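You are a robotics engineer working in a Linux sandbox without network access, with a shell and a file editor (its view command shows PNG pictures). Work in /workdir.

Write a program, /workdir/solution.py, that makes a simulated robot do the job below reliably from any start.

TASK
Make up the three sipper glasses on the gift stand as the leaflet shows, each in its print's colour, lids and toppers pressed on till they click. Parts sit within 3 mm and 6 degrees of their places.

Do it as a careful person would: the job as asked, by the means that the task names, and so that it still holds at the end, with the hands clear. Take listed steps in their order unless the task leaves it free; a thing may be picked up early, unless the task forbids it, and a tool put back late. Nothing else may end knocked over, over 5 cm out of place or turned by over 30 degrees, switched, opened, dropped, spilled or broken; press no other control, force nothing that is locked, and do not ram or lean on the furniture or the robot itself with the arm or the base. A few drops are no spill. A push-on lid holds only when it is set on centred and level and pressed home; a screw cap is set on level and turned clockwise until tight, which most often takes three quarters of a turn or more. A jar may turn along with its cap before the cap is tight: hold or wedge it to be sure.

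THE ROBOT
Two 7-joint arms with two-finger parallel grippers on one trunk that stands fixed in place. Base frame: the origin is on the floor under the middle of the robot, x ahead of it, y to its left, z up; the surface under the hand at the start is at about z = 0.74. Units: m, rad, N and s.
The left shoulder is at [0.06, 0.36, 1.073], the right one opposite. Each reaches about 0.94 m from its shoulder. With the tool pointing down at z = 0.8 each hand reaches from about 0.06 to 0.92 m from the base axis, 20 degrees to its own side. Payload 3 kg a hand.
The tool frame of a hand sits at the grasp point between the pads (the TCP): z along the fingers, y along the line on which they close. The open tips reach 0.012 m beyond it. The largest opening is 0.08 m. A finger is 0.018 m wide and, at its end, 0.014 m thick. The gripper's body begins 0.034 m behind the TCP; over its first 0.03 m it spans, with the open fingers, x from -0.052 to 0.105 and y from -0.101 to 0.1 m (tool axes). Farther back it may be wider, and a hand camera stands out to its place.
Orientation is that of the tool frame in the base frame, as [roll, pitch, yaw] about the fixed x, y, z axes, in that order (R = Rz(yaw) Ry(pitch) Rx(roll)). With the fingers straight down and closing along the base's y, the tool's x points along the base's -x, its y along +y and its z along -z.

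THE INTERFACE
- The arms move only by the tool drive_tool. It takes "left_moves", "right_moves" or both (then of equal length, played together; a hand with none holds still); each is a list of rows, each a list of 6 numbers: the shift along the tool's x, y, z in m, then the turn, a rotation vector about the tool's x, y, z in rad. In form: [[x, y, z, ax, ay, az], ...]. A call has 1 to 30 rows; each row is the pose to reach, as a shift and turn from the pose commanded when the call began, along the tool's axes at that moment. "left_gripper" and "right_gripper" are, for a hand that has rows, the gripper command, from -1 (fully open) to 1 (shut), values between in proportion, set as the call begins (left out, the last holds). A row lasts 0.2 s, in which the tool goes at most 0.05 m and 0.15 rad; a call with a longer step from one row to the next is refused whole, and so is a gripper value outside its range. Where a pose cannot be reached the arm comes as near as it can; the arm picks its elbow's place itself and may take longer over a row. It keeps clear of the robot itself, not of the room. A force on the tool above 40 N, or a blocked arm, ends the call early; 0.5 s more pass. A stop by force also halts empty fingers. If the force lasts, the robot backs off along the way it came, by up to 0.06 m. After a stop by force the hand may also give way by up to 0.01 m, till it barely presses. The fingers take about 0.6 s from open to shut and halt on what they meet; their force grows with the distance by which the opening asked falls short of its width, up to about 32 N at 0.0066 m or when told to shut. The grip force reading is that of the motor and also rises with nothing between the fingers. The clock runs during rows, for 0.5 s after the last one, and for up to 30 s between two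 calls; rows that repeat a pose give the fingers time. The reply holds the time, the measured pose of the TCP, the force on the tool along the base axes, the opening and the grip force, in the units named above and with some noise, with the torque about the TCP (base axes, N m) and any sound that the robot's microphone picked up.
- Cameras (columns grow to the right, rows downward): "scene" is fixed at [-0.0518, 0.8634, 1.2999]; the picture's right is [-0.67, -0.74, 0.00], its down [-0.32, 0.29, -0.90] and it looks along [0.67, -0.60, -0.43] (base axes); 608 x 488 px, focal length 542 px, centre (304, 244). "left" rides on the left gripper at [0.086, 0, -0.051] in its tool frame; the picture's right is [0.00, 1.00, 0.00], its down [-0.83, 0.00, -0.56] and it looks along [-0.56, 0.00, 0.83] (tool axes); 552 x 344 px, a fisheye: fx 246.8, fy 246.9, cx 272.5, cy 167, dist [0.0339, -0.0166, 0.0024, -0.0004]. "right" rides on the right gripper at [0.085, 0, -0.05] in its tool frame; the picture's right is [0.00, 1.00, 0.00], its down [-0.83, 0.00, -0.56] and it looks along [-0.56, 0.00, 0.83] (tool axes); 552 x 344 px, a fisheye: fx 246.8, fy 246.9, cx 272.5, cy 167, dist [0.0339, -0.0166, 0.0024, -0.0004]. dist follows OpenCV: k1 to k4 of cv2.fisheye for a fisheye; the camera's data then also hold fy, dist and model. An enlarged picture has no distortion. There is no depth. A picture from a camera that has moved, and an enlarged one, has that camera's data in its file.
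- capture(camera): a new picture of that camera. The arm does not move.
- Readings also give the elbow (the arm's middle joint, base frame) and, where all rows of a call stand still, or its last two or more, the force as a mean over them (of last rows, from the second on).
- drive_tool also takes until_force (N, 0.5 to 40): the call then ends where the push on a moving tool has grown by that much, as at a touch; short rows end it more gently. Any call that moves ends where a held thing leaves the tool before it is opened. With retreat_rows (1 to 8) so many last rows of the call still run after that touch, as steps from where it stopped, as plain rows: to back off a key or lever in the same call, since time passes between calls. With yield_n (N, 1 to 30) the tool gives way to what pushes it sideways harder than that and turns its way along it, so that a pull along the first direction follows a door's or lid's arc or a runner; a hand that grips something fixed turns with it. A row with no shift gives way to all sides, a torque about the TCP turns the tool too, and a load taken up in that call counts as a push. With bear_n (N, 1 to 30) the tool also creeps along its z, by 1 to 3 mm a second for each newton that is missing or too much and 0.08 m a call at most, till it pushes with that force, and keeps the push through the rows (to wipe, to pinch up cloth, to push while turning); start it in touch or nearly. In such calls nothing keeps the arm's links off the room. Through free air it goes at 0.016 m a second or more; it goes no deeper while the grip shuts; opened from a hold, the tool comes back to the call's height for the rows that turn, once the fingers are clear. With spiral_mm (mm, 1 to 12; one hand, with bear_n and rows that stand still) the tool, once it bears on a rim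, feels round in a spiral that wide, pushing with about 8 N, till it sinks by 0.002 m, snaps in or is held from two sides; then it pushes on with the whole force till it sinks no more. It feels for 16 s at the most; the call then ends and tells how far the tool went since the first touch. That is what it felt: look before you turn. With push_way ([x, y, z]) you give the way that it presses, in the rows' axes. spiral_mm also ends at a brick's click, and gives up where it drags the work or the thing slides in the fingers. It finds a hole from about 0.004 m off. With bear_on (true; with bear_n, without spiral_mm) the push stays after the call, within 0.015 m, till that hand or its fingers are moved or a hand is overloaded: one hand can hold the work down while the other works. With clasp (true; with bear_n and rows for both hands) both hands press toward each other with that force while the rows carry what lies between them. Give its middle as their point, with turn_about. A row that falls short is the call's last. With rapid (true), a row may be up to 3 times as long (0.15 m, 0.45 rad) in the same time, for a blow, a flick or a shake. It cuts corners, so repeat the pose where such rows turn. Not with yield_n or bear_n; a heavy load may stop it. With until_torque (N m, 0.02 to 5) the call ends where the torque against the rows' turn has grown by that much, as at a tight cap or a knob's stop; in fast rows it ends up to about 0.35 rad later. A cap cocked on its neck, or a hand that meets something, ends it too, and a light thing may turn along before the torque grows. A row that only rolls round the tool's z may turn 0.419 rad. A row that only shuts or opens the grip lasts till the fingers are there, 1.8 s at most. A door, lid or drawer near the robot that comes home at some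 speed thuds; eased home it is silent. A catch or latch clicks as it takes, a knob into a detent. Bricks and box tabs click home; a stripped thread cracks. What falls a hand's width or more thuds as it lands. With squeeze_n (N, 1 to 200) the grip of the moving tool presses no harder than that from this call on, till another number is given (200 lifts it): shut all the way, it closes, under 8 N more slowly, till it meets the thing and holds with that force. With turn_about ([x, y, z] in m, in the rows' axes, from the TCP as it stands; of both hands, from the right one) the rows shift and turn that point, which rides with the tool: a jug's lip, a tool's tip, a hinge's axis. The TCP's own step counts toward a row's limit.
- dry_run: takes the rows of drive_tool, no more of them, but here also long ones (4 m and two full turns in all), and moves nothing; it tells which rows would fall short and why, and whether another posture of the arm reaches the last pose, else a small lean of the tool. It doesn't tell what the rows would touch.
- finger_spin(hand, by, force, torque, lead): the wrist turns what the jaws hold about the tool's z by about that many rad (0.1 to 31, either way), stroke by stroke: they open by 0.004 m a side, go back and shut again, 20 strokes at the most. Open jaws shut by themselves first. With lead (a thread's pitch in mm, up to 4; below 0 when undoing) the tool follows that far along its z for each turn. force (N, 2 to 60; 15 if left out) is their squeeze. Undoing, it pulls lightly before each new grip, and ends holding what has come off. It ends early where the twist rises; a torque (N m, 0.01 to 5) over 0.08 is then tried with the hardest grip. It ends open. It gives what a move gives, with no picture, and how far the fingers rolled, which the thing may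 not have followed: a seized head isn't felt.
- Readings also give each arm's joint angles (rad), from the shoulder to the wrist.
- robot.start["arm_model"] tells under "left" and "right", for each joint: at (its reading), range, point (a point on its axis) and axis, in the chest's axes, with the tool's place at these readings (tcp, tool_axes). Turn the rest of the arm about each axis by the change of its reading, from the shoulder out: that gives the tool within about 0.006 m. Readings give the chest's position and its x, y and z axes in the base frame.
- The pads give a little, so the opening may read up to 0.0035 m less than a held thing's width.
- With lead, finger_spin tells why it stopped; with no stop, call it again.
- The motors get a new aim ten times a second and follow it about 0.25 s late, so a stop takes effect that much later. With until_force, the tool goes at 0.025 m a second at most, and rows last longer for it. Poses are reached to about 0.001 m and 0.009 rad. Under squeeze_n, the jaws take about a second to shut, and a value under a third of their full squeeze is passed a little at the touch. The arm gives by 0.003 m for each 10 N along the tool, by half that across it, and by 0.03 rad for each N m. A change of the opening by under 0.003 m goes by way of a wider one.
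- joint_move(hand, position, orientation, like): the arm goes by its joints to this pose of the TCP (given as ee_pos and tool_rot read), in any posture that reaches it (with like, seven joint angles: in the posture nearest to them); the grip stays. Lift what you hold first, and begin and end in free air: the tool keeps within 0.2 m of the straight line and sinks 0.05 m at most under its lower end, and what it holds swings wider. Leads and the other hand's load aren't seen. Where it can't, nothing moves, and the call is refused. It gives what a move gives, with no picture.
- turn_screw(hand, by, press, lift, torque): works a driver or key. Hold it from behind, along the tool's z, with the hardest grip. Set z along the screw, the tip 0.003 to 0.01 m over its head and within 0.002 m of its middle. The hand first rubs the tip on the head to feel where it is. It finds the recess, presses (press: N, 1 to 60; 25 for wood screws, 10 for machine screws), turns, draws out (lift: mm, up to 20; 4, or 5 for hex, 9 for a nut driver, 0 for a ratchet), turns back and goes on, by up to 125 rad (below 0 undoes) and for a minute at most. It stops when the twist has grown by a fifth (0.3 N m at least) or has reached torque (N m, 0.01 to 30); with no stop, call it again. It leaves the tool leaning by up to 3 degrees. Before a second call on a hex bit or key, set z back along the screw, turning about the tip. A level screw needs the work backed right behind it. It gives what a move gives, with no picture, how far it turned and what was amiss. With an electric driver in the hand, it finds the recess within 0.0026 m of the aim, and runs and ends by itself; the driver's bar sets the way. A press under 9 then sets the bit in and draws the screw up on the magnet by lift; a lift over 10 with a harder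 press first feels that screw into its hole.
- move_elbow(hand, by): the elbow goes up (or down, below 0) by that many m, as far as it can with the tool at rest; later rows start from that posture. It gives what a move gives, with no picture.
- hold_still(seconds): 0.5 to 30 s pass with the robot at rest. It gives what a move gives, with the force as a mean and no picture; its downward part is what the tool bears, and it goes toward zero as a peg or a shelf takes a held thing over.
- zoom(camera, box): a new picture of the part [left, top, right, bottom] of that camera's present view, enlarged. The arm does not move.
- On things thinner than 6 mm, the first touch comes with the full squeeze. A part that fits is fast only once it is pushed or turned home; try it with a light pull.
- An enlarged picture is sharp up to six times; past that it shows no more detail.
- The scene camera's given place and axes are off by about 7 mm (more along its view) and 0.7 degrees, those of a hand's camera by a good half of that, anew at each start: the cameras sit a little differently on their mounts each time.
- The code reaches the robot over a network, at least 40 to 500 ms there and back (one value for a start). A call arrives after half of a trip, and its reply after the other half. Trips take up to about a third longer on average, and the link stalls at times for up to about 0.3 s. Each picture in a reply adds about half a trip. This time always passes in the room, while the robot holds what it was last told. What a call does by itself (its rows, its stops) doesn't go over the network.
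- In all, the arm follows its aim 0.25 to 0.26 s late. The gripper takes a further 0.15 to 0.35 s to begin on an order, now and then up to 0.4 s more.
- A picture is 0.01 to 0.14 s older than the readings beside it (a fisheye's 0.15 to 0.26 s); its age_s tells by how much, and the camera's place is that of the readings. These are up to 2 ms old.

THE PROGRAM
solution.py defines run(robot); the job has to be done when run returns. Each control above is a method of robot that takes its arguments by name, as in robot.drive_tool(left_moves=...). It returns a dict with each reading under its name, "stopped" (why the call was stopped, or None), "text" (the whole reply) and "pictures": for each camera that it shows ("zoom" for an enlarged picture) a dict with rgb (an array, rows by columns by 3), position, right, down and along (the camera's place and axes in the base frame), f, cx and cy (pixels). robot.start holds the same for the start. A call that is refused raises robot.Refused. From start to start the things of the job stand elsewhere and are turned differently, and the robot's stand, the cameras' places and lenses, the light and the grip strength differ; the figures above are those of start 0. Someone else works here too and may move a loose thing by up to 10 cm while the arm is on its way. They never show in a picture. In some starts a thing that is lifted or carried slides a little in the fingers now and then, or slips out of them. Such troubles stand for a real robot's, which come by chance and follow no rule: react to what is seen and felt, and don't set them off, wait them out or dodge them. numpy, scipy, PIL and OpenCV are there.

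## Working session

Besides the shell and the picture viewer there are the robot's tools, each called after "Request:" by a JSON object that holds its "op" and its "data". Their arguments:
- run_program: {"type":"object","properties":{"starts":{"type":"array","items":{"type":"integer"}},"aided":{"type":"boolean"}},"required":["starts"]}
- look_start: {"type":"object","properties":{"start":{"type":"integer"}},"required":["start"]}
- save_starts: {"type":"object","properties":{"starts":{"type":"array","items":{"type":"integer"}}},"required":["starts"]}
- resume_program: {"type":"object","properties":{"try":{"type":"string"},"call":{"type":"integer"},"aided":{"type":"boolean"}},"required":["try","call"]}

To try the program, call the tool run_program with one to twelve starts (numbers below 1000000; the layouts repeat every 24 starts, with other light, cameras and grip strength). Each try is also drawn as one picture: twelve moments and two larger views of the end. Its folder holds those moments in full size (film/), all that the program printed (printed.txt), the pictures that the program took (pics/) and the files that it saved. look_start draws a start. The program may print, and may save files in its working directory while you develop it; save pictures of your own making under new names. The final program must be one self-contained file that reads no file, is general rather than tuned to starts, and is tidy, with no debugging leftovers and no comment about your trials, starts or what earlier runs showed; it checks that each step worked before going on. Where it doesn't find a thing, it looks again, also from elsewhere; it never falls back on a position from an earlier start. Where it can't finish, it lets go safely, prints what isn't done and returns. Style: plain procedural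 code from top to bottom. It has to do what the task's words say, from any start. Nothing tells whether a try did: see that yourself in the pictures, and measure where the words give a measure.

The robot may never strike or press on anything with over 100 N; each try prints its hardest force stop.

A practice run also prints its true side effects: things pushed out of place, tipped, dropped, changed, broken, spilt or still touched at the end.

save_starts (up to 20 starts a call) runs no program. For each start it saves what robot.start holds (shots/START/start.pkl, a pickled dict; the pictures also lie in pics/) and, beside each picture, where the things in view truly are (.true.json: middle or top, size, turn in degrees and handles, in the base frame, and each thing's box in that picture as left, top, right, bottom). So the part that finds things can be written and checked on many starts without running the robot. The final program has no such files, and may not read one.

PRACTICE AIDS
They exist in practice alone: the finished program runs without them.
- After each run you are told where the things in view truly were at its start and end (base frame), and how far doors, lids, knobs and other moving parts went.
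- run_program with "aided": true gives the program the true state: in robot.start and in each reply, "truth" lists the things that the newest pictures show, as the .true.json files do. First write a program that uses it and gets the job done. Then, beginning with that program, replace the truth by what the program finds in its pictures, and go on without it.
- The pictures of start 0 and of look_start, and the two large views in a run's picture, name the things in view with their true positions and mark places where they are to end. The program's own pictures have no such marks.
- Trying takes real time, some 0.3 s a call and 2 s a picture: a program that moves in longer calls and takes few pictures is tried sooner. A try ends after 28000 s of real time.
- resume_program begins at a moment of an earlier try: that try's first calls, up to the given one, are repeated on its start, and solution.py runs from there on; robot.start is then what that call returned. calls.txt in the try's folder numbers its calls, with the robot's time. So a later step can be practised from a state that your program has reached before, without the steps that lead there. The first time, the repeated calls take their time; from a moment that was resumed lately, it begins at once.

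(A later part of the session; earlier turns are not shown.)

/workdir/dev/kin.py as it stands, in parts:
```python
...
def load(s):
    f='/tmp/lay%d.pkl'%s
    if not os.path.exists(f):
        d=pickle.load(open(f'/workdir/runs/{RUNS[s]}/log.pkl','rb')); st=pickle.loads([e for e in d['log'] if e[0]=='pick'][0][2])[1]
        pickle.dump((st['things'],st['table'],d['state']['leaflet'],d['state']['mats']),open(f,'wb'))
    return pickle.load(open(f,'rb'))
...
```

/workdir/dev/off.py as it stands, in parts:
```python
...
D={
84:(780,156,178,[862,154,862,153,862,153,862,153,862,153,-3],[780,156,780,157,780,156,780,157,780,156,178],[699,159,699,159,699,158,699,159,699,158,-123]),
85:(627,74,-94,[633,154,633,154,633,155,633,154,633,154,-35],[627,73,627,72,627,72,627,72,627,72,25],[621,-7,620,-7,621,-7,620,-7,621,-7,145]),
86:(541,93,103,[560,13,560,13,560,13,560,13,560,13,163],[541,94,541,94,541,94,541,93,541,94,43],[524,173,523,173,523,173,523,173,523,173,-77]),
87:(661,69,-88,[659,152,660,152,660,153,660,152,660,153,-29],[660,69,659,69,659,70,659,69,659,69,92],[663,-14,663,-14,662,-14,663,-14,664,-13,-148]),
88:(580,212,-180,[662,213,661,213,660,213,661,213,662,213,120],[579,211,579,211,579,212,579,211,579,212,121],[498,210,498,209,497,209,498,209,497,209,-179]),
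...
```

View /workdir/runs/038_start108/film.png

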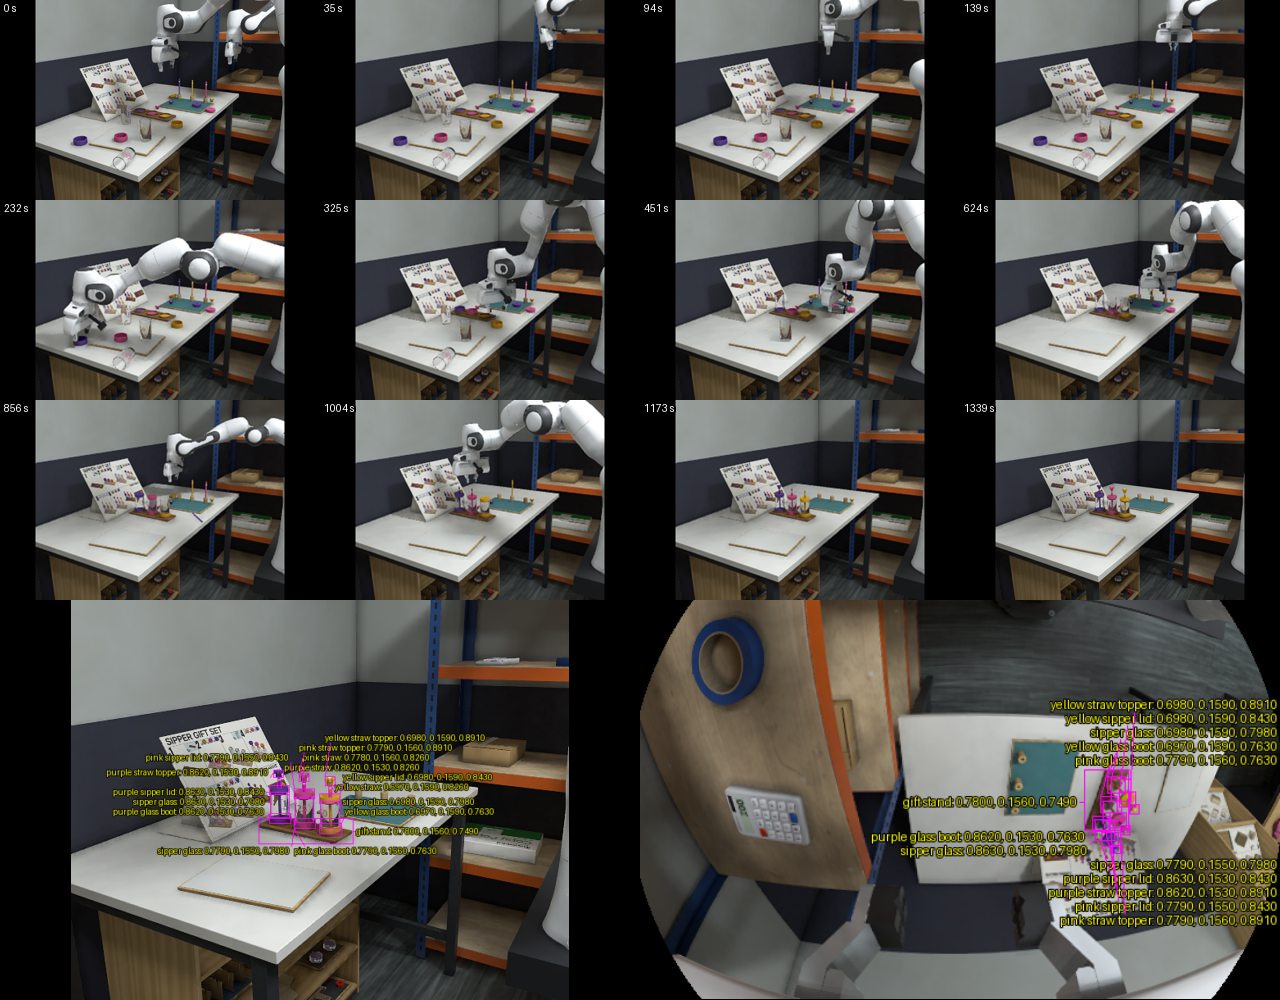

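```bash
cd /workdir && ls runs/038_start108/pics | head -8; ls runs/038_start108/pics | wc -l; ls runs/038_start108/film; f=$(ls runs/038_start108/pics/*.json | sed -n 5p); echo $f; cat $f | head -40; awk '{$1="";$2="";$3="";print}' runs/038_start108/calls.txt | sort | uniq -c | sort -rn | head -20
```

```text
000_left.json
000_left.png
000_right.json
000_right.png
000_scene.json
000_scene.png
006_zoom.json
006_zoom.png
270
00_0s.png
01_35s.png
02_94s.png
03_139s.png
04_232s.png
05_325s.png
06_451s.png
07_624s.png
08_856s.png
09_1004s.png
10_1173s.png
11_1339s.png
runs/038_start108/pics/008_zoom.json
{"position": [0.598, 0.3588, 1.1377], "right": [0.0012, 1.0, 0.0031], "down": [0.8563, -0.0026, 0.5166], "along": [0.5166, 0.0022, -0.8562], "f": 399.9, "cx": 277.1, "cy": 366.5, "age_s": 0.194}    459    dry_run
    455    drive_tool
    132    zoom
     25    joint_move
      4    move_elbow
```

Request:
{"op": "run_program", "data": {"starts": [120,121,122,123,124,125,126,127,128,129,130,131]}}

```text
start 120: the program ran to its end; ended at 1402 s after 762 calls; force stops 0; side effects: none; picture: runs/039_start120/film.png
truly, at the start (base frame, m): gift stand middle [0.61, 0.184, 0.749], turned -92.0 degrees; purple glass boot middle [0.514, 0.532, 0.76], turned -149.0 degrees; sipper glass middle [0.633, 0.629, 0.783], turned 149.0 degrees; purple straw middle [0.732, -0.156, 0.815], turned 3.0 degrees; pink glass boot middle [0.876, 0.575, 0.751], turned -132.0 degrees; sipper glass middle [0.666, 0.5, 0.792], turned -128.0 degrees; pink straw middle [0.553, -0.165, 0.815], turned 3.0 degrees; yellow glass boot middle [0.463, 0.351, 0.757], turned -117.0 degrees; sipper glass middle [0.743, 0.273, 0.783], turned -153.0 degrees; yellow straw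 middle [0.642, -0.161, 0.815], turned 3.0 degrees; purple sipper lid middle [0.439, 0.024, 0.749], turned 77.0 degrees; purple straw topper middle [0.559, 0.016, 0.758], turned 54.0 degrees; pink sipper lid middle [0.512, 0.107, 0.749], turned 73.0 degrees; pink straw topper middle [0.497, -0.142, 0.752], turned 45.0 degrees; yellow sipper lid middle [0.693, -0.255, 0.749], turned 171.0 degrees; yellow straw topper middle [0.516, -0.185, 0.758], turned 111.0 degrees
truly, at the end (base frame, m): gift stand middle [0.61, 0.184, 0.749], turned -92.0 degrees; purple glass boot middle [0.612, 0.265, 0.763], turned 179.0 degrees; sipper glass middle [0.613, 0.265, 0.798], turned 147.0 degrees; purple straw middle [0.612, 0.265, 0.826], turned 15.0 degrees; pink glass boot middle [0.61, 0.184, 0.763], turned -58.0 degrees; sipper glass middle [0.61, 0.184, 0.798], turned 169.0 degrees; pink straw middle [0.609, 0.184, 0.826], turned 32.0 degrees; yellow glass boot middle [0.608, 0.103, 0.763], turned -78.0 degrees; sipper glass middle [0.608, 0.103, 0.798], turned 174.0 degrees; yellow straw middle [0.608, 0.103, 0.826], turned 31.0 degrees; purple sipper lid middle [0.613, 0.265, 0.843], turned 101.0 degrees; purple straw topper middle [0.612, 0.265, 0.891], turned -33.0 degrees; pink sipper lid middle [0.61, 0.184, 0.843], turned 46.0 degrees; pink straw topper middle [0.609, 0.184, 0.891], turned -33.0 degrees; yellow sipper lid middle [0.608, 0.103, 0.843], turned 151.0 degrees; yellow straw topper middle [0.609, 0.102, 0.891], turned 148.0 degrees

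start 121: the program ran to its end; ended at 1071 s after 626 calls; force stops 0; side effects: none; picture: runs/039_start121/film.png
truly, at the start (base frame, m): gift stand middle [0.705, 0.213, 0.749], turned -94.0 degrees; purple glass boot middle [0.715, 0.387, 0.758], turned 95.0 degrees; sipper glass middle [0.805, 0.278, 0.783], turned 76.0 degrees; purple straw middle [0.786, -0.175, 0.815], turned 0.0 degrees; pink glass boot middle [0.652, 0.511, 0.76], turned -79.0 degrees; sipper glass middle [0.565, 0.309, 0.783], turned 173.0 degrees; pink straw middle [0.606, -0.175, 0.815], turned 0.0 degrees; yellow glass boot middle [0.575, 0.107, 0.751], turned 2.0 degrees; sipper glass middle [0.597, 0.626, 0.783], turned -12.0 degrees; yellow straw middle [0.696, -0.175, 0.815], turned 0.0 degrees; purple sipper lid middle [0.659, -0.02, 0.758], turned -112.0 degrees; purple straw topper middle [0.867, 0.101, 0.749], turned 155.0 degrees; pink sipper lid middle [0.577, -0.262, 0.749], turned -122.0 degrees; pink straw topper middle [0.845, -0.087, 0.749], turned -28.0 degrees; yellow sipper lid middle [0.751, -0.263, 0.749], turned -42.0 degrees; yellow straw topper middle [0.535, -0.008, 0.749], turned -55.0 degrees
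truly, at the end (base frame, m): gift stand middle [0.705, 0.213, 0.749], turned -94.0 degrees; purple glass boot middle [0.71, 0.295, 0.763], turned 163.0 degrees; sipper glass middle [0.711, 0.296, 0.798], turned 73.0 degrees; purple straw middle [0.711, 0.296, 0.826], turned -94.0 degrees; pink glass boot middle [0.706, 0.212, 0.763], turned -70.0 degrees; sipper glass middle [0.706, 0.211, 0.798], turned 139.0 degrees; pink straw middle [0.707, 0.211, 0.826], turned 27.0 degrees; yellow glass boot middle [0.701, 0.13, 0.763], turned 13.0 degrees; sipper glass middle [0.701, 0.13, 0.798], turned -75.0 degrees; yellow straw middle [0.701, 0.129, 0.826], turned 12.0 degrees; purple sipper lid middle [0.711, 0.296, 0.843], turned -64.0 degrees; purple straw topper middle [0.711, 0.296, 0.891], turned 145.0 degrees; pink sipper lid middle [0.706, 0.211, 0.843], turned -69.0 degrees; pink straw topper middle [0.706, 0.211, 0.891], turned 25.0 degrees; yellow sipper lid middle [0.701, 0.13, 0.843], turned -61.0 degrees; yellow straw topper middle [0.701, 0.129, 0.891], turned -35.0 degrees

start 122: the program ran to its end; ended at 1197 s after 677 calls; force stops 0; side effects: none; picture: runs/039_start122/film.png
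truly, at the start (base frame, m): gift stand middle [0.716, 0.192, 0.749], turned -5.0 degrees; purple glass boot middle [0.802, 0.611, 0.751], turned 83.0 degrees; sipper glass middle [0.581, 0.626, 0.783], turned -78.0 degrees; purple straw middle [0.786, -0.175, 0.815], turned 0.0 degrees; pink glass boot middle [0.818, 0.326, 0.751], turned 105.0 degrees; sipper glass middle [0.7, 0.497, 0.792], turned -172.0 degrees; pink straw middle [0.606, -0.175, 0.815], turned 0.0 degrees; yellow glass boot middle [0.83, 0.451, 0.76], turned 82.0 degrees; sipper glass middle [0.53, 0.348, 0.783], turned 72.0 degrees; yellow straw middle [0.696, -0.175, 0.815], turned 0.0 degrees; purple sipper lid middle [0.733, -0.347, 0.749], turned 24.0 degrees; purple straw topper middle [0.856, -0.226, 0.749], turned 68.0 degrees; pink sipper lid middle [0.532, 0.202, 0.749], turned -147.0 degrees; pink straw topper middle [0.844, -0.099, 0.749], turned -24.0 degrees; yellow sipper lid middle [0.772, 0.016, 0.756], turned 117.0 degrees; yellow straw topper middle [0.556, -0.233, 0.749], turned -84.0 degrees
truly, at the end (base frame, m): gift stand middle [0.716, 0.192, 0.749], turned -5.0 degrees; purple glass boot middle [0.633, 0.2, 0.763], turned 44.0 degrees; sipper glass middle [0.633, 0.2, 0.798], turned -113.0 degrees; purple straw middle [0.633, 0.201, 0.826], turned 24.0 degrees; pink glass boot middle [0.715, 0.192, 0.763], turned 84.0 degrees; sipper glass middle [0.714, 0.192, 0.798], turned 167.0 degrees; pink straw middle [0.715, 0.193, 0.826], turned 24.0 degrees; yellow glass boot middle [0.797, 0.184, 0.763], turned 47.0 degrees; sipper glass middle [0.797, 0.185, 0.798], turned 67.0 degrees; yellow straw middle [0.797, 0.184, 0.826], turned 8.0 degrees; purple sipper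 lid middle [0.633, 0.2, 0.843], turned 51.0 degrees; purple straw topper middle [0.634, 0.2, 0.891], turned 115.0 degrees; pink sipper lid middle [0.714, 0.192, 0.843], turned 178.0 degrees; pink straw topper middle [0.715, 0.193, 0.891], turned 55.0 degrees; yellow sipper lid middle [0.797, 0.185, 0.843], turned 133.0 degrees; yellow straw topper middle [0.797, 0.184, 0.891], turned 54.0 degrees

start 123: the program ran to its end; ended at 1115 s after 696 calls; force stops 0; side effects: none; picture: runs/039_start123/film.png
truly, at the start (base frame, m): gift stand middle [0.785, 0.153, 0.749], turned 104.0 degrees; purple glass boot middle [0.584, 0.44, 0.755], turned 174.0 degrees; sipper glass middle [0.745, 0.471, 0.792], turned -30.0 degrees; purple straw middle [0.836, -0.225, 0.815], turned 0.0 degrees; pink glass boot middle [0.839, 0.435, 0.76], turned 35.0 degrees; sipper glass middle [0.647, 0.559, 0.783], turned 4.0 degrees; pink straw middle [0.656, -0.225, 0.815], turned 0.0 degrees; yellow glass boot middle [0.63, 0.306, 0.758], turned 171.0 degrees; sipper glass middle [0.828, 0.576, 0.783], turned 29.0 degrees; yellow straw middle [0.746, -0.225, 0.815], turned 0.0 degrees; purple sipper lid middle [0.621, 0.08, 0.749], turned -77.0 degrees; purple straw topper middle [0.586, -0.186, 0.749], turned -101.0 degrees; pink sipper lid middle [0.661, -0.083, 0.758], turned 32.0 degrees; pink straw topper middle [0.683, -0.32, 0.749], turned 17.0 degrees; yellow sipper lid middle [0.795, -0.36, 0.749], turned -167.0 degrees; yellow straw topper middle [0.688, -0.017, 0.749], turned 83.0 degrees
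truly, at the end (base frame, m): gift stand middle [0.785, 0.152, 0.749], turned 104.0 degrees; purple glass boot middle [0.805, 0.072, 0.763], turned 6.0 degrees; sipper glass middle [0.805, 0.072, 0.798], turned -44.0 degrees; purple straw middle [0.804, 0.073, 0.826], turned 0.0 degrees; pink glass boot middle [0.784, 0.152, 0.763], turned 59.0 degrees; sipper glass middle [0.784, 0.151, 0.798], turned -41.0 degrees; pink straw middle [0.785, 0.151, 0.826], turned 14.0 degrees; yellow glass boot middle [0.765, 0.231, 0.763], turned -126.0 degrees; sipper glass middle [0.764, 0.231, 0.798], turned -16.0 degrees; yellow straw middle [0.764, 0.232, 0.826], turned 14.0 degrees; purple sipper lid middle [0.805, 0.072, 0.843], turned -60.0 degrees; purple straw topper middle [0.804, 0.072, 0.891], turned -75.0 degrees; pink sipper lid middle [0.784, 0.151, 0.843], turned 41.0 degrees; pink straw topper middle [0.785, 0.151, 0.891], turned 44.0 degrees; yellow sipper lid middle [0.764, 0.231, 0.843], turned -93.0 degrees; yellow straw topper middle [0.764, 0.232, 0.891], turned 164.0 degrees

start 124: the program ran to its end; ended at 1000 s after 601 calls; force stops 0; side effects: none; picture: runs/039_start124/film.png
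truly, at the start (base frame, m): gift stand middle [0.614, 0.17, 0.749], turned 104.0 degrees; purple glass boot middle [0.761, 0.606, 0.751], turned -147.0 degrees; sipper glass middle [0.689, 0.474, 0.792], turned -113.0 degrees; purple straw middle [0.686, -0.175, 0.815], turned 0.0 degrees; pink glass boot middle [0.748, 0.22, 0.751], turned -30.0 degrees; sipper glass middle [0.541, 0.63, 0.783], turned 150.0 degrees; pink straw middle [0.506, -0.175, 0.815], turned 0.0 degrees; yellow glass boot middle [0.631, 0.355, 0.758], turned -174.0 degrees; sipper glass middle [0.535, 0.545, 0.792], turned 176.0 degrees; yellow straw middle [0.596, -0.175, 0.815], turned 0.0 degrees; purple sipper lid middle [0.594, -0.065, 0.758], turned 124.0 degrees; purple straw topper middle [0.441, 0.27, 0.749], turned 172.0 degrees; pink sipper lid middle [0.582, -0.277, 0.749], turned -161.0 degrees; pink straw topper middle [0.47, 0.155, 0.749], turned 5.0 degrees; yellow sipper lid middle [0.779, -0.302, 0.749], turned 177.0 degrees; yellow straw topper middle [0.466, -0.19, 0.758], turned 117.0 degrees
truly, at the end (base frame, m): gift stand middle [0.614, 0.17, 0.749], turned 104.0 degrees; purple glass boot middle [0.634, 0.091, 0.763], turned 171.0 degrees; sipper glass middle [0.633, 0.09, 0.798], turned -144.0 degrees; purple straw middle [0.634, 0.091, 0.826], turned 29.0 degrees; pink glass boot middle [0.614, 0.17, 0.763], turned -15.0 degrees; sipper glass middle [0.615, 0.171, 0.798], turned 59.0 degrees; pink straw middle [0.614, 0.172, 0.826], turned 29.0 degrees; yellow glass boot middle [0.595, 0.249, 0.763], turned -102.0 degrees; sipper glass middle [0.595, 0.248, 0.798], turned 130.0 degrees; yellow straw middle [0.595, 0.248, 0.826], turned 29.0 degrees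; purple sipper lid middle [0.633, 0.09, 0.843], turned 150.0 degrees; purple straw topper middle [0.634, 0.091, 0.891], turned 163.0 degrees; pink sipper lid middle [0.615, 0.171, 0.843], turned -159.0 degrees; pink straw topper middle [0.614, 0.171, 0.891], turned -16.0 degrees; yellow sipper lid middle [0.595, 0.248, 0.843], turned -154.0 degrees; yellow straw topper middle [0.595, 0.248, 0.891], turned 104.0 degrees

start 125: the program ran to its end; ended at 1304 s after 863 calls; force stops 0; side effects: none; picture: runs/039_start125/film.png
truly, at the start (base frame, m): gift stand middle [0.4, 0.213, 0.749], turned 83.0 degrees; purple glass boot middle [0.565, 0.618, 0.758], turned 3.0 degrees; sipper glass middle [0.703, 0.494, 0.765], turned 95.0 degrees; purple straw middle [0.586, -0.175, 0.815], turned 0.0 degrees; pink glass boot middle [0.513, 0.122, 0.751], turned -74.0 degrees; sipper glass middle [0.428, 0.588, 0.792], turned -157.0 degrees; pink straw middle [0.406, -0.175, 0.815], turned 0.0 degrees; yellow glass boot middle [0.571, 0.298, 0.751], turned 95.0 degrees; sipper glass middle [0.693, 0.582, 0.783], turned -33.0 degrees; yellow straw middle [0.496, -0.175, 0.815], turned 0.0 degrees; purple sipper lid middle [0.624, 0.026, 0.754], turned -97.0 degrees; purple straw topper middle [0.645, -0.059, 0.749], turned -2.0 degrees; pink sipper lid middle [0.629, 0.123, 0.749], turned -92.0 degrees; pink straw topper middle [0.332, 0.005, 0.749], turned 90.0 degrees; yellow sipper lid middle [0.473, -0.334, 0.749], turned -9.0 degrees; yellow straw topper middle [0.645, -0.119, 0.753], turned -92.0 degrees
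truly, at the end (base frame, m): gift stand middle [0.4, 0.213, 0.749], turned 83.0 degrees; purple glass boot middle [0.39, 0.13, 0.763], turned -17.0 degrees; sipper glass middle [0.39, 0.13, 0.798], turned -146.0 degrees; purple straw middle [0.389, 0.13, 0.826], turned 37.0 degrees; pink glass boot middle [0.399, 0.213, 0.763], turned -67.0 degrees; sipper glass middle [0.399, 0.213, 0.798], turned 137.0 degrees; pink straw middle [0.399, 0.213, 0.826], turned 24.0 degrees; yellow glass boot middle [0.41, 0.294, 0.763], turned 88.0 degrees; sipper glass middle [0.41, 0.294, 0.798], turned -100.0 degrees; yellow straw middle [0.41, 0.295, 0.826], turned 24.0 degrees; purple sipper lid middle [0.39, 0.13, 0.843], turned 168.0 degrees; purple straw topper middle [0.39, 0.13, 0.891], turned 84.0 degrees; pink sipper lid middle [0.399, 0.213, 0.843], turned -90.0 degrees; pink straw topper middle [0.399, 0.213, 0.891], turned -156.0 degrees; yellow sipper lid middle [0.41, 0.294, 0.843], turned 53.0 degrees; yellow straw topper middle [0.41, 0.295, 0.891], turned 83.0 degrees

start 126: the program ran to its end; ended at 1136 s after 769 calls; force stops 0; side effects: none; picture: runs/039_start126/film.png
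truly, at the start (base frame, m): gift stand middle [0.622, 0.183, 0.749], turned 93.0 degrees; purple glass boot middle [0.598, 0.367, 0.759], turned 120.0 degrees; sipper glass middle [0.74, 0.507, 0.792], turned -101.0 degrees; purple straw middle [0.686, -0.175, 0.815], turned 0.0 degrees; pink glass boot middle [0.473, 0.516, 0.758], turned 52.0 degrees; sipper glass middle [0.461, 0.23, 0.783], turned -100.0 degrees; pink straw middle [0.506, -0.175, 0.815], turned 0.0 degrees; yellow glass boot middle [0.48, 0.421, 0.759], turned 96.0 degrees; sipper glass middle [0.653, 0.518, 0.792], turned -71.0 degrees; yellow straw middle [0.596, -0.175, 0.815], turned 0.0 degrees; purple sipper lid middle [0.719, 0.178, 0.749], turned -170.0 degrees; purple straw topper middle [0.626, -0.3, 0.749], turned -144.0 degrees; pink sipper lid middle [0.458, 0.031, 0.75], turned -24.0 degrees; pink straw topper middle [0.65, -0.113, 0.758], turned -134.0 degrees; yellow sipper lid middle [0.475, 0.119, 0.749], turned -70.0 degrees; yellow straw topper middle [0.727, -0.188, 0.758], turned -9.0 degrees
truly, at the end (base frame, m): gift stand middle [0.622, 0.183, 0.749], turned 93.0 degrees; purple glass boot middle [0.626, 0.102, 0.763], turned 155.0 degrees; sipper glass middle [0.626, 0.102, 0.798], turned -128.0 degrees; purple straw middle [0.626, 0.101, 0.826], turned 17.0 degrees; pink glass boot middle [0.623, 0.183, 0.763], turned 16.0 degrees; sipper glass middle [0.624, 0.183, 0.798], turned -127.0 degrees; pink straw middle [0.624, 0.182, 0.826], turned 33.0 degrees; yellow glass boot middle [0.619, 0.264, 0.763], turned 75.0 degrees; sipper glass middle [0.619, 0.263, 0.798], turned -127.0 degrees; yellow straw middle [0.619, 0.263, 0.826], turned 32.0 degrees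; purple sipper lid middle [0.626, 0.102, 0.843], turned -44.0 degrees; purple straw topper middle [0.626, 0.101, 0.891], turned -87.0 degrees; pink sipper lid middle [0.624, 0.183, 0.843], turned 10.0 degrees; pink straw topper middle [0.624, 0.182, 0.891], turned -87.0 degrees; yellow sipper lid middle [0.619, 0.263, 0.843], turned -66.0 degrees; yellow straw topper middle [0.619, 0.264, 0.891], turned -148.0 degrees

start 127: the program ran to its end; ended at 1099 s after 678 calls; force stops 0; side effects: none; picture: runs/039_start127/film.png
truly, at the start (base frame, m): gift stand middle [0.817, 0.185, 0.749], turned -98.0 degrees; purple glass boot middle [0.904, 0.541, 0.751], turned 0.0 degrees; sipper glass middle [0.578, 0.608, 0.783], turned 174.0 degrees; purple straw middle [0.786, -0.175, 0.815], turned 0.0 degrees; pink glass boot middle [0.566, 0.249, 0.751], turned -7.0 degrees; sipper glass middle [0.617, 0.472, 0.792], turned -117.0 degrees; pink straw middle [0.606, -0.175, 0.815], turned 0.0 degrees; yellow glass boot middle [0.601, 0.349, 0.757], turned -77.0 degrees; sipper glass middle [0.702, 0.3, 0.765], turned 4.0 degrees; yellow straw middle [0.696, -0.175, 0.815], turned 0.0 degrees; purple sipper lid middle [0.55, -0.028, 0.755], turned -49.0 degrees; purple straw topper middle [0.612, -0.119, 0.758], turned -88.0 degrees; pink sipper lid middle [0.669, 0.005, 0.758], turned 122.0 degrees; pink straw topper middle [0.825, -0.062, 0.758], turned -147.0 degrees; yellow sipper lid middle [0.587, 0.077, 0.749], turned -174.0 degrees; yellow straw topper middle [0.68, -0.331, 0.749], turned 127.0 degrees
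truly, at the end (base frame, m): gift stand middle [0.817, 0.185, 0.749], turned -98.0 degrees; purple glass boot middle [0.828, 0.267, 0.763], turned -57.0 degrees; sipper glass middle [0.828, 0.267, 0.798], turned 152.0 degrees; purple straw middle [0.828, 0.267, 0.826], turned 24.0 degrees; pink glass boot middle [0.817, 0.186, 0.763], turned -31.0 degrees; sipper glass middle [0.817, 0.187, 0.798], turned -171.0 degrees; pink straw middle [0.817, 0.187, 0.826], turned 22.0 degrees; yellow glass boot middle [0.805, 0.104, 0.763], turned -58.0 degrees; sipper glass middle [0.804, 0.104, 0.798], turned 137.0 degrees; yellow straw middle [0.805, 0.104, 0.826], turned -9.0 degrees; purple sipper lid middle [0.828, 0.267, 0.843], turned -67.0 degrees; purple straw topper middle [0.828, 0.267, 0.891], turned -37.0 degrees; pink sipper lid middle [0.817, 0.187, 0.843], turned 129.0 degrees; pink straw topper middle [0.817, 0.187, 0.891], turned -158.0 degrees; yellow sipper lid middle [0.804, 0.104, 0.843], turned -161.0 degrees; yellow straw topper middle [0.805, 0.104, 0.891], turned -158.0 degrees

start 128: the program ran to its end; ended at 1403 s after 703 calls; force stops 0; side effects: none; picture: runs/039_start128/film.png
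truly, at the start (base frame, m): gift stand middle [0.723, 0.165, 0.749], turned -63.0 degrees; purple glass boot middle [0.94, 0.415, 0.751], turned 149.0 degrees; sipper glass middle [0.67, 0.34, 0.783], turned -91.0 degrees; purple straw middle [0.786, -0.175, 0.815], turned 0.0 degrees; pink glass boot middle [0.77, 0.562, 0.758], turned 164.0 degrees; sipper glass middle [0.512, 0.59, 0.783], turned -32.0 degrees; pink straw middle [0.606, -0.175, 0.815], turned 0.0 degrees; yellow glass boot middle [0.747, 0.391, 0.76], turned 111.0 degrees; sipper glass middle [0.584, 0.414, 0.792], turned -156.0 degrees; yellow straw middle [0.696, -0.175, 0.815], turned 0.0 degrees; purple sipper lid middle [0.713, -0.129, 0.758], turned 0.0 degrees; purple straw topper middle [0.586, 0.104, 0.749], turned -113.0 degrees; pink sipper lid middle [0.534, -0.048, 0.749], turned -5.0 degrees; pink straw topper middle [0.863, -0.065, 0.749], turned -20.0 degrees; yellow sipper lid middle [0.632, -0.255, 0.749], turned -58.0 degrees; yellow straw topper middle [0.851, 0.052, 0.749], turned -180.0 degrees
truly, at the end (base frame, m): gift stand middle [0.723, 0.165, 0.749], turned -63.0 degrees; purple glass boot middle [0.686, 0.237, 0.763], turned -23.0 degrees; sipper glass middle [0.686, 0.237, 0.798], turned -108.0 degrees; purple straw middle [0.686, 0.237, 0.826], turned 12.0 degrees; pink glass boot middle [0.722, 0.165, 0.763], turned -130.0 degrees; sipper glass middle [0.722, 0.165, 0.798], turned -79.0 degrees; pink straw middle [0.721, 0.165, 0.826], turned 27.0 degrees; yellow glass boot middle [0.761, 0.093, 0.763], turned 109.0 degrees; sipper glass middle [0.762, 0.093, 0.798], turned 171.0 degrees; yellow straw middle [0.761, 0.092, 0.826], turned -2.0 degrees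; purple sipper lid middle [0.686, 0.237, 0.843], turned 79.0 degrees; purple straw topper middle [0.686, 0.237, 0.891], turned -123.0 degrees; pink sipper lid middle [0.722, 0.165, 0.843], turned 12.0 degrees; pink straw topper middle [0.722, 0.166, 0.891], turned -3.0 degrees; yellow sipper lid middle [0.762, 0.093, 0.843], turned -122.0 degrees; yellow straw topper middle [0.762, 0.092, 0.891], turned -123.0 degrees

start 129: the program ran to its end; ended at 1712 s after 1388 calls; force stops 0; side effects: none; picture: runs/039_start129/film.png
truly, at the start (base frame, m): gift stand middle [0.616, 0.085, 0.749], turned -90.0 degrees; purple glass boot middle [0.745, 0.471, 0.756], turned -72.0 degrees; sipper glass middle [0.489, 0.528, 0.765], turned 174.0 degrees; purple straw middle [0.66, -0.313, 0.815], turned -1.0 degrees; pink glass boot middle [0.737, 0.202, 0.751], turned -117.0 degrees; sipper glass middle [0.436, 0.188, 0.783], turned 77.0 degrees; pink straw middle [0.48, -0.31, 0.815], turned -1.0 degrees; yellow glass boot middle [0.495, 0.064, 0.751], turned 114.0 degrees; sipper glass middle [0.588, 0.534, 0.765], turned 180.0 degrees; yellow straw middle [0.57, -0.312, 0.815], turned -1.0 degrees; purple sipper lid middle [0.518, 0.169, 0.749], turned -171.0 degrees; purple straw topper middle [0.599, -0.271, 0.758], turned -10.0 degrees; pink sipper lid middle [0.733, 0.105, 0.749], turned -44.0 degrees; pink straw topper middle [0.78, -0.271, 0.749], turned 67.0 degrees; yellow sipper lid middle [0.658, -0.129, 0.758], turned 147.0 degrees; yellow straw topper middle [0.471, -0.087, 0.749], turned 45.0 degrees
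truly, at the end (base frame, m): gift stand middle [0.616, 0.085, 0.749], turned -90.0 degrees; purple glass boot middle [0.616, 0.166, 0.763], turned -144.0 degrees; sipper glass middle [0.616, 0.166, 0.798], turned -115.0 degrees; purple straw middle [0.616, 0.167, 0.826], turned 44.0 degrees; pink glass boot middle [0.616, 0.086, 0.763], turned -117.0 degrees; sipper glass middle [0.615, 0.086, 0.798], turned 63.0 degrees; pink straw middle [0.616, 0.087, 0.826], turned 30.0 degrees; yellow glass boot middle [0.617, 0.003, 0.763], turned 127.0 degrees; sipper glass middle [0.618, 0.004, 0.798], turned -70.0 degrees; yellow straw middle [0.618, 0.004, 0.826], turned 172.0 degrees; purple sipper lid middle [0.616, 0.166, 0.843], turned 174.0 degrees; purple straw topper middle [0.616, 0.166, 0.891], turned -29.0 degrees; pink sipper lid middle [0.615, 0.086, 0.843], turned 67.0 degrees; pink straw topper middle [0.615, 0.086, 0.891], turned 90.0 degrees; yellow sipper lid middle [0.618, 0.004, 0.843], turned 133.0 degrees; yellow straw topper middle [0.618, 0.004, 0.891], turned 30.0 degrees

start 130: the program ran to its end; ended at 1190 s after 707 calls; force stops 0; side effects: none; picture: runs/039_start130/film.png
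truly, at the start (base frame, m): gift stand middle [0.599, 0.18, 0.749], turned 117.0 degrees; purple glass boot middle [0.547, 0.381, 0.76], turned 103.0 degrees; sipper glass middle [0.629, 0.463, 0.792], turned 26.0 degrees; purple straw middle [0.797, -0.165, 0.815], turned 4.0 degrees; pink glass boot middle [0.852, 0.409, 0.751], turned 159.0 degrees; sipper glass middle [0.576, 0.579, 0.783], turned 7.0 degrees; pink straw middle [0.618, -0.176, 0.815], turned 4.0 degrees; yellow glass boot middle [0.757, 0.232, 0.751], turned -120.0 degrees; sipper glass middle [0.659, 0.594, 0.783], turned 96.0 degrees; yellow straw middle [0.708, -0.171, 0.815], turned 4.0 degrees; purple sipper lid middle [0.797, 0.1, 0.749], turned 77.0 degrees; purple straw topper middle [0.726, 0.066, 0.749], turned 118.0 degrees; pink sipper lid middle [0.776, -0.273, 0.749], turned 159.0 degrees; pink straw topper middle [0.803, 0.01, 0.758], turned 18.0 degrees; yellow sipper lid middle [0.591, -0.09, 0.758], turned 93.0 degrees; yellow straw topper middle [0.665, -0.312, 0.749], turned 18.0 degrees
truly, at the end (base frame, m): gift stand middle [0.599, 0.18, 0.749], turned 117.0 degrees; purple glass boot middle [0.636, 0.107, 0.763], turned 66.0 degrees; sipper glass middle [0.635, 0.107, 0.798], turned -7.0 degrees; purple straw middle [0.635, 0.108, 0.826], turned 32.0 degrees; pink glass boot middle [0.599, 0.18, 0.763], turned 126.0 degrees; sipper glass middle [0.599, 0.18, 0.798], turned -26.0 degrees; pink straw middle [0.6, 0.18, 0.826], turned 13.0 degrees; yellow glass boot middle [0.562, 0.253, 0.763], turned -123.0 degrees; sipper glass middle [0.563, 0.253, 0.798], turned 49.0 degrees; yellow straw middle [0.562, 0.253, 0.826], turned 31.0 degrees; purple sipper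 lid middle [0.635, 0.107, 0.843], turned 62.0 degrees; purple straw topper middle [0.636, 0.106, 0.891], turned 57.0 degrees; pink sipper lid middle [0.599, 0.18, 0.843], turned 151.0 degrees; pink straw topper middle [0.6, 0.18, 0.891], turned -3.0 degrees; yellow sipper lid middle [0.563, 0.253, 0.843], turned 105.0 degrees; yellow straw topper middle [0.562, 0.253, 0.891], turned 57.0 degrees

start 131: the program ran to its end; ended at 963 s after 743 calls; force stops 0; side effects: none; picture: runs/039_start131/film.png
truly, at the start (base frame, m): gift stand middle [0.511, 0.202, 0.749], turned 104.0 degrees; purple glass boot middle [0.379, 0.155, 0.751], turned 76.0 degrees; sipper glass middle [0.63, 0.249, 0.783], turned -81.0 degrees; purple straw middle [0.54, -0.172, 0.815], turned 0.0 degrees; pink glass boot middle [0.622, 0.403, 0.758], turned 149.0 degrees; sipper glass middle [0.374, 0.336, 0.783], turned -28.0 degrees; pink straw middle [0.36, -0.173, 0.815], turned 0.0 degrees; yellow glass boot middle [0.382, 0.068, 0.751], turned 160.0 degrees; sipper glass middle [0.793, 0.478, 0.783], turned -109.0 degrees; yellow straw middle [0.45, -0.172, 0.815], turned 0.0 degrees; purple sipper lid middle [0.388, 0.249, 0.749], turned -178.0 degrees; purple straw topper middle [0.548, -0.074, 0.758], turned 71.0 degrees; pink sipper lid middle [0.443, -0.288, 0.749], turned 173.0 degrees; pink straw topper middle [0.766, -0.111, 0.749], turned 178.0 degrees; yellow sipper lid middle [0.647, 0.142, 0.749], turned 12.0 degrees; yellow straw topper middle [0.644, -0.003, 0.749], turned 108.0 degrees
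truly, at the end (base frame, m): gift stand middle [0.511, 0.202, 0.749], turned 104.0 degrees; purple glass boot middle [0.532, 0.122, 0.763], turned 109.0 degrees; sipper glass middle [0.532, 0.121, 0.798], turned -97.0 degrees; purple straw middle [0.531, 0.121, 0.826], turned 28.0 degrees; pink glass boot middle [0.511, 0.203, 0.763], turned 133.0 degrees; sipper glass middle [0.511, 0.202, 0.798], turned -45.0 degrees; pink straw middle [0.51, 0.201, 0.826], turned 29.0 degrees; yellow glass boot middle [0.492, 0.283, 0.763], turned 158.0 degrees; sipper glass middle [0.492, 0.283, 0.798], turned -154.0 degrees; yellow straw middle [0.491, 0.283, 0.826], turned 44.0 degrees; purple sipper lid middle [0.532, 0.121, 0.843], turned 156.0 degrees; purple straw topper middle [0.531, 0.121, 0.891], turned 103.0 degrees; pink sipper lid middle [0.511, 0.202, 0.843], turned -146.0 degrees; pink straw topper middle [0.511, 0.202, 0.891], turned -136.0 degrees; yellow sipper lid middle [0.492, 0.283, 0.843], turned 24.0 degrees; yellow straw topper middle [0.491, 0.283, 0.891], turned 104.0 degrees
```

```bash
cd /workdir && md5sum solution.py runs/039_start131/solution.py runs/038_start108/solution.py && cat >> dev/off_more.py <<'E'
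D.update({
120:(610,184,-92,[612,265,613,265,612,265,613,265,612,265,-33],[610,184,610,184,609,184,610,184,609,184,-33],[608,103,608,103,608,103,608,103,609,102,148]),
121:(705,213,-94,[710,295,711,296,711,296,711,296,711,296,145],[706,212,706,211,707,211,706,211,706,211,25],[701,130,701,130,701,129,701,130,701,129,-35]),
122:(716,192,-5,[633,200,633,200,633,201,633,200,634,200,115],[715,192,714,192,715,193,714,192,715,193,55],[797,184,797,185,797,184,797,185,797,184,54]),
123:(785,152,104,[805,72,805,72,804,73,805,72,804,72,-75],[784,152,784,151,785,151,784,151,785,151,44],[765,231,764,231,764,232,764,231,764,232,164]),
124:(614,170,104,[634,91,633,90,634,91,633,90,634,91,163],[614,170,615,171,614,172,615,171,614,171,-16],[595,249,595,248,595,248,595,248,595,248,104]),
125:(400,213,83,[390,130,390,130,389,130,390,130,390,130,84],[399,213,399,213,399,213,399,213,399,213,-156],[410,294,410,294,410,295,410,294,410,295,83]),
126:(622,183,93,[626,102,626,102,626,101,626,102,626,101,-87],[623,183,624,183,624,182,624,183,624,182,-87],[619,264,619,263,619,263,619,263,619,264,-148]),
127:(817,185,-98,[828,267,828,267,828,267,828,267,828,267,-37],[817,186,817,187,817,187,817,187,817,187,-158],[805,104,804,104,805,104,804,104,805,104,-158]),
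128:(723,165,-63,[686,237,686,237,686,237,686,237,686,237,-123],[722,165,722,165,721,165,722,165,722,166,-3],[761,93,762,93,761,92,762,93,762,92,-123]),
129:(616,85,-90,[616,166,616,166,616,167,616,166,616,166,-29],[616,86,615,86,616,87,615,86,615,86,90],[617,3,618,4,618,4,618,4,618,4,30]),
130:(599,180,117,[636,107,635,107,635,108,635,107,636,106,57],[599,180,599,180,600,180,599,180,600,180,-3],[562,253,563,253,562,253,563,253,562,253,57]),
131:(511,202,104,[532,122,532,121,531,121,532,121,531,121,103],[511,203,511,202,510,201,511,202,511,202,-136],[492,283,492,283,491,283,492,283,491,283,104]),
})
E
python3 dev/off.py $(seq 120 131)
python3 - <<'P'
import glob,json,re
for d in sorted(glob.glob('runs/03[89]_start1*')):
    js=sorted(glob.glob(d+'/pics/*_zoom.json'),key=lambda f:int(re.findall(r'(\d+)_zoom',f)[0]))
    J=[(int(re.findall(r'(\d+)_zoom',f)[0]),json.load(open(f))) for f in js]
    key=lambda j:(round(j['f'],1),round(j['cx'],1),round(j['cy'],1))
    ks={key(j) for n,j in J[:10]}
    sv=[n for n,j in J if key(j) in ks]
    calls={int(l.split()[0]):l.split()[1] for l in open(d+'/calls.txt') if l.split() and l.split()[0].isdigit()}
    print(d,'printed',repr(open(d+'/printed.txt').read()),'pics',len(J),'surveys',len(sv)/10,[(n,calls.get(n)) for n in sv[::10]])
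P
```

```text
db80c4ae10736b9bcbfc3d56a801bba3  solution.py
db80c4ae10736b9bcbfc3d56a801bba3  runs/039_start131/solution.py
db80c4ae10736b9bcbfc3d56a801bba3  runs/038_start108/solution.py
120 1.3 1.0 1.3 1.0 1.3 yaw -1 | 0.0 0.0 1.0 0.0 1.0 yaw -1 | 1.3 1.3 1.3 1.3 1.9 yaw +0
121 0.7 1.2 1.2 1.2 1.2 yaw -1 | 1.4 2.2 2.8 2.2 2.2 yaw -1 | 2.1 2.1 2.8 2.1 2.8 yaw -1
122 1.6 1.6 2.3 1.6 0.9 yaw +0 | 1.0 2.0 1.4 2.0 1.4 yaw +0 | 1.1 0.7 1.1 0.7 1.1 yaw -1
123 0.5 0.5 1.0 0.5 0.9 yaw +1 | 1.0 1.4 1.0 1.4 1.0 yaw +0 | 0.6 1.3 1.2 1.3 1.2 yaw +0
124 0.6 0.9 0.6 0.9 0.6 yaw -1 | 0.0 1.4 2.0 1.4 1.0 yaw +0 | 1.0 1.8 1.8 1.8 1.8 yaw +0
125 1.6 1.6 1.9 1.6 1.6 yaw +1 | 1.0 1.0 1.0 1.0 1.0 yaw +1 | 0.4 0.4 0.6 0.4 0.6 yaw +0
126 0.9 0.9 0.3 0.9 0.3 yaw +0 | 1.0 2.0 2.2 2.0 2.2 yaw +0 | 1.6 2.3 2.3 2.3 1.6 yaw -1
127 0.9 0.9 0.9 0.9 0.9 yaw +1 | 1.0 2.0 2.0 2.0 2.0 yaw +0 | 0.6 1.6 0.6 1.6 0.6 yaw +0
128 1.1 1.1 1.1 1.1 1.1 yaw +0 | 1.0 1.0 2.0 1.0 1.4 yaw +0 | 1.3 2.1 0.8 2.1 1.8 yaw +0
129 1.0 1.0 0.0 1.0 1.0 yaw +1 | 1.0 1.4 2.0 1.4 1.4 yaw +0 | 1.0 2.2 2.2 2.2 2.2 yaw +0
130 0.2 1.2 1.6 1.2 1.0 yaw +0 | 0.0 0.0 1.0 0.0 1.0 yaw +0 | 0.2 1.2 0.2 1.2 0.2 yaw +0
131 1.2 1.8 1.4 1.8 1.4 yaw -1 | 1.0 0.0 1.4 0.0 0.0 yaw +0 | 1.7 1.7 1.4 1.7 1.4 yaw +0
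rms boot glass straw lid topper, topper-lid [1.06 1.45 1.55 1.45 1.39 0.88] max [2.1 2.3 2.8 2.3 2.8 1.4]
runs/038_start108 printed '' pics 132 surveys 1.0 [(6, '9.4')]
runs/038_start109 printed '' pics 115 surveys 1.0 [(6, '9.2')]
runs/038_start110 printed '' pics 216 surveys 9.0 [(6, '10.0'), (170, '322.9'), (213, '425.3'), (256, '515.5'), (298, '611.6'), (340, '708.0'), (381, '797.5'), (409, '868.5'), (939, '1685.9')]
runs/038_start111 printed '' pics 122 surveys 1.0 [(6, '10.2')]
runs/038_start112 printed '' pics 132 surveys 2.0 [(6, '8.9'), (232, '399.1')]
runs/038_start113 printed '' pics 121 surveys 1.0 [(6, '9.9')]
runs/038_start114 printed '' pics 113 surveys 1.0 [(6, '9.6')]
runs/038_start115 printed '' pics 136 surveys 2.0 [(6, '9.4'), (477, '760.5')]
runs/038_start116 printed '' pics 115 surveys 1.0 [(6, '9.4')]
runs/038_start117 printed '' pics 137 surveys 2.0 [(6, '10.3'), (765, '1218.3')]
runs/038_start118 printed '' pics 127 surveys 2.0 [(6, '10.8'), (193, '410.3')]
runs/038_start119 printed '' pics 126 surveys 2.0 [(6, '10.8'), (240, '427.5')]
runs/039_start120 printed '' pics 124 surveys 1.0 [(6, '11.9')]
runs/039_start121 printed '' pics 121 surveys 1.0 [(6, '9.1')]
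runs/039_start122 printed '' pics 126 surveys 1.0 [(6, '10.8')]
runs/039_start123 printed '' pics 129 surveys 1.0 [(6, '9.3')]
runs/039_start124 printed '' pics 120 surveys 1.0 [(6, '9.7')]
runs/039_start125 printed '' pics 129 surveys 1.0 [(6, '11.2')]
runs/039_start126 printed '' pics 135 surveys 2.0 [(6, '8.7'), (387, '602.9')]
runs/039_start127 printed '' pics 123 surveys 1.0 [(6, '9.1')]
runs/039_start128 printed '' pics 125 surveys 1.0 [(6, '12.0')]
runs/039_start129 printed '' pics 206 surveys 4.0 [(6, '8.8'), (933, '1222.7'), (1046, '1315.2'), (1164, '1409.3')]
runs/039_start130 printed '' pics 123 surveys 1.0 [(6, '10.4')]
runs/039_start131 printed '' pics 118 surveys 1.0 [(6, '9.2')]
```

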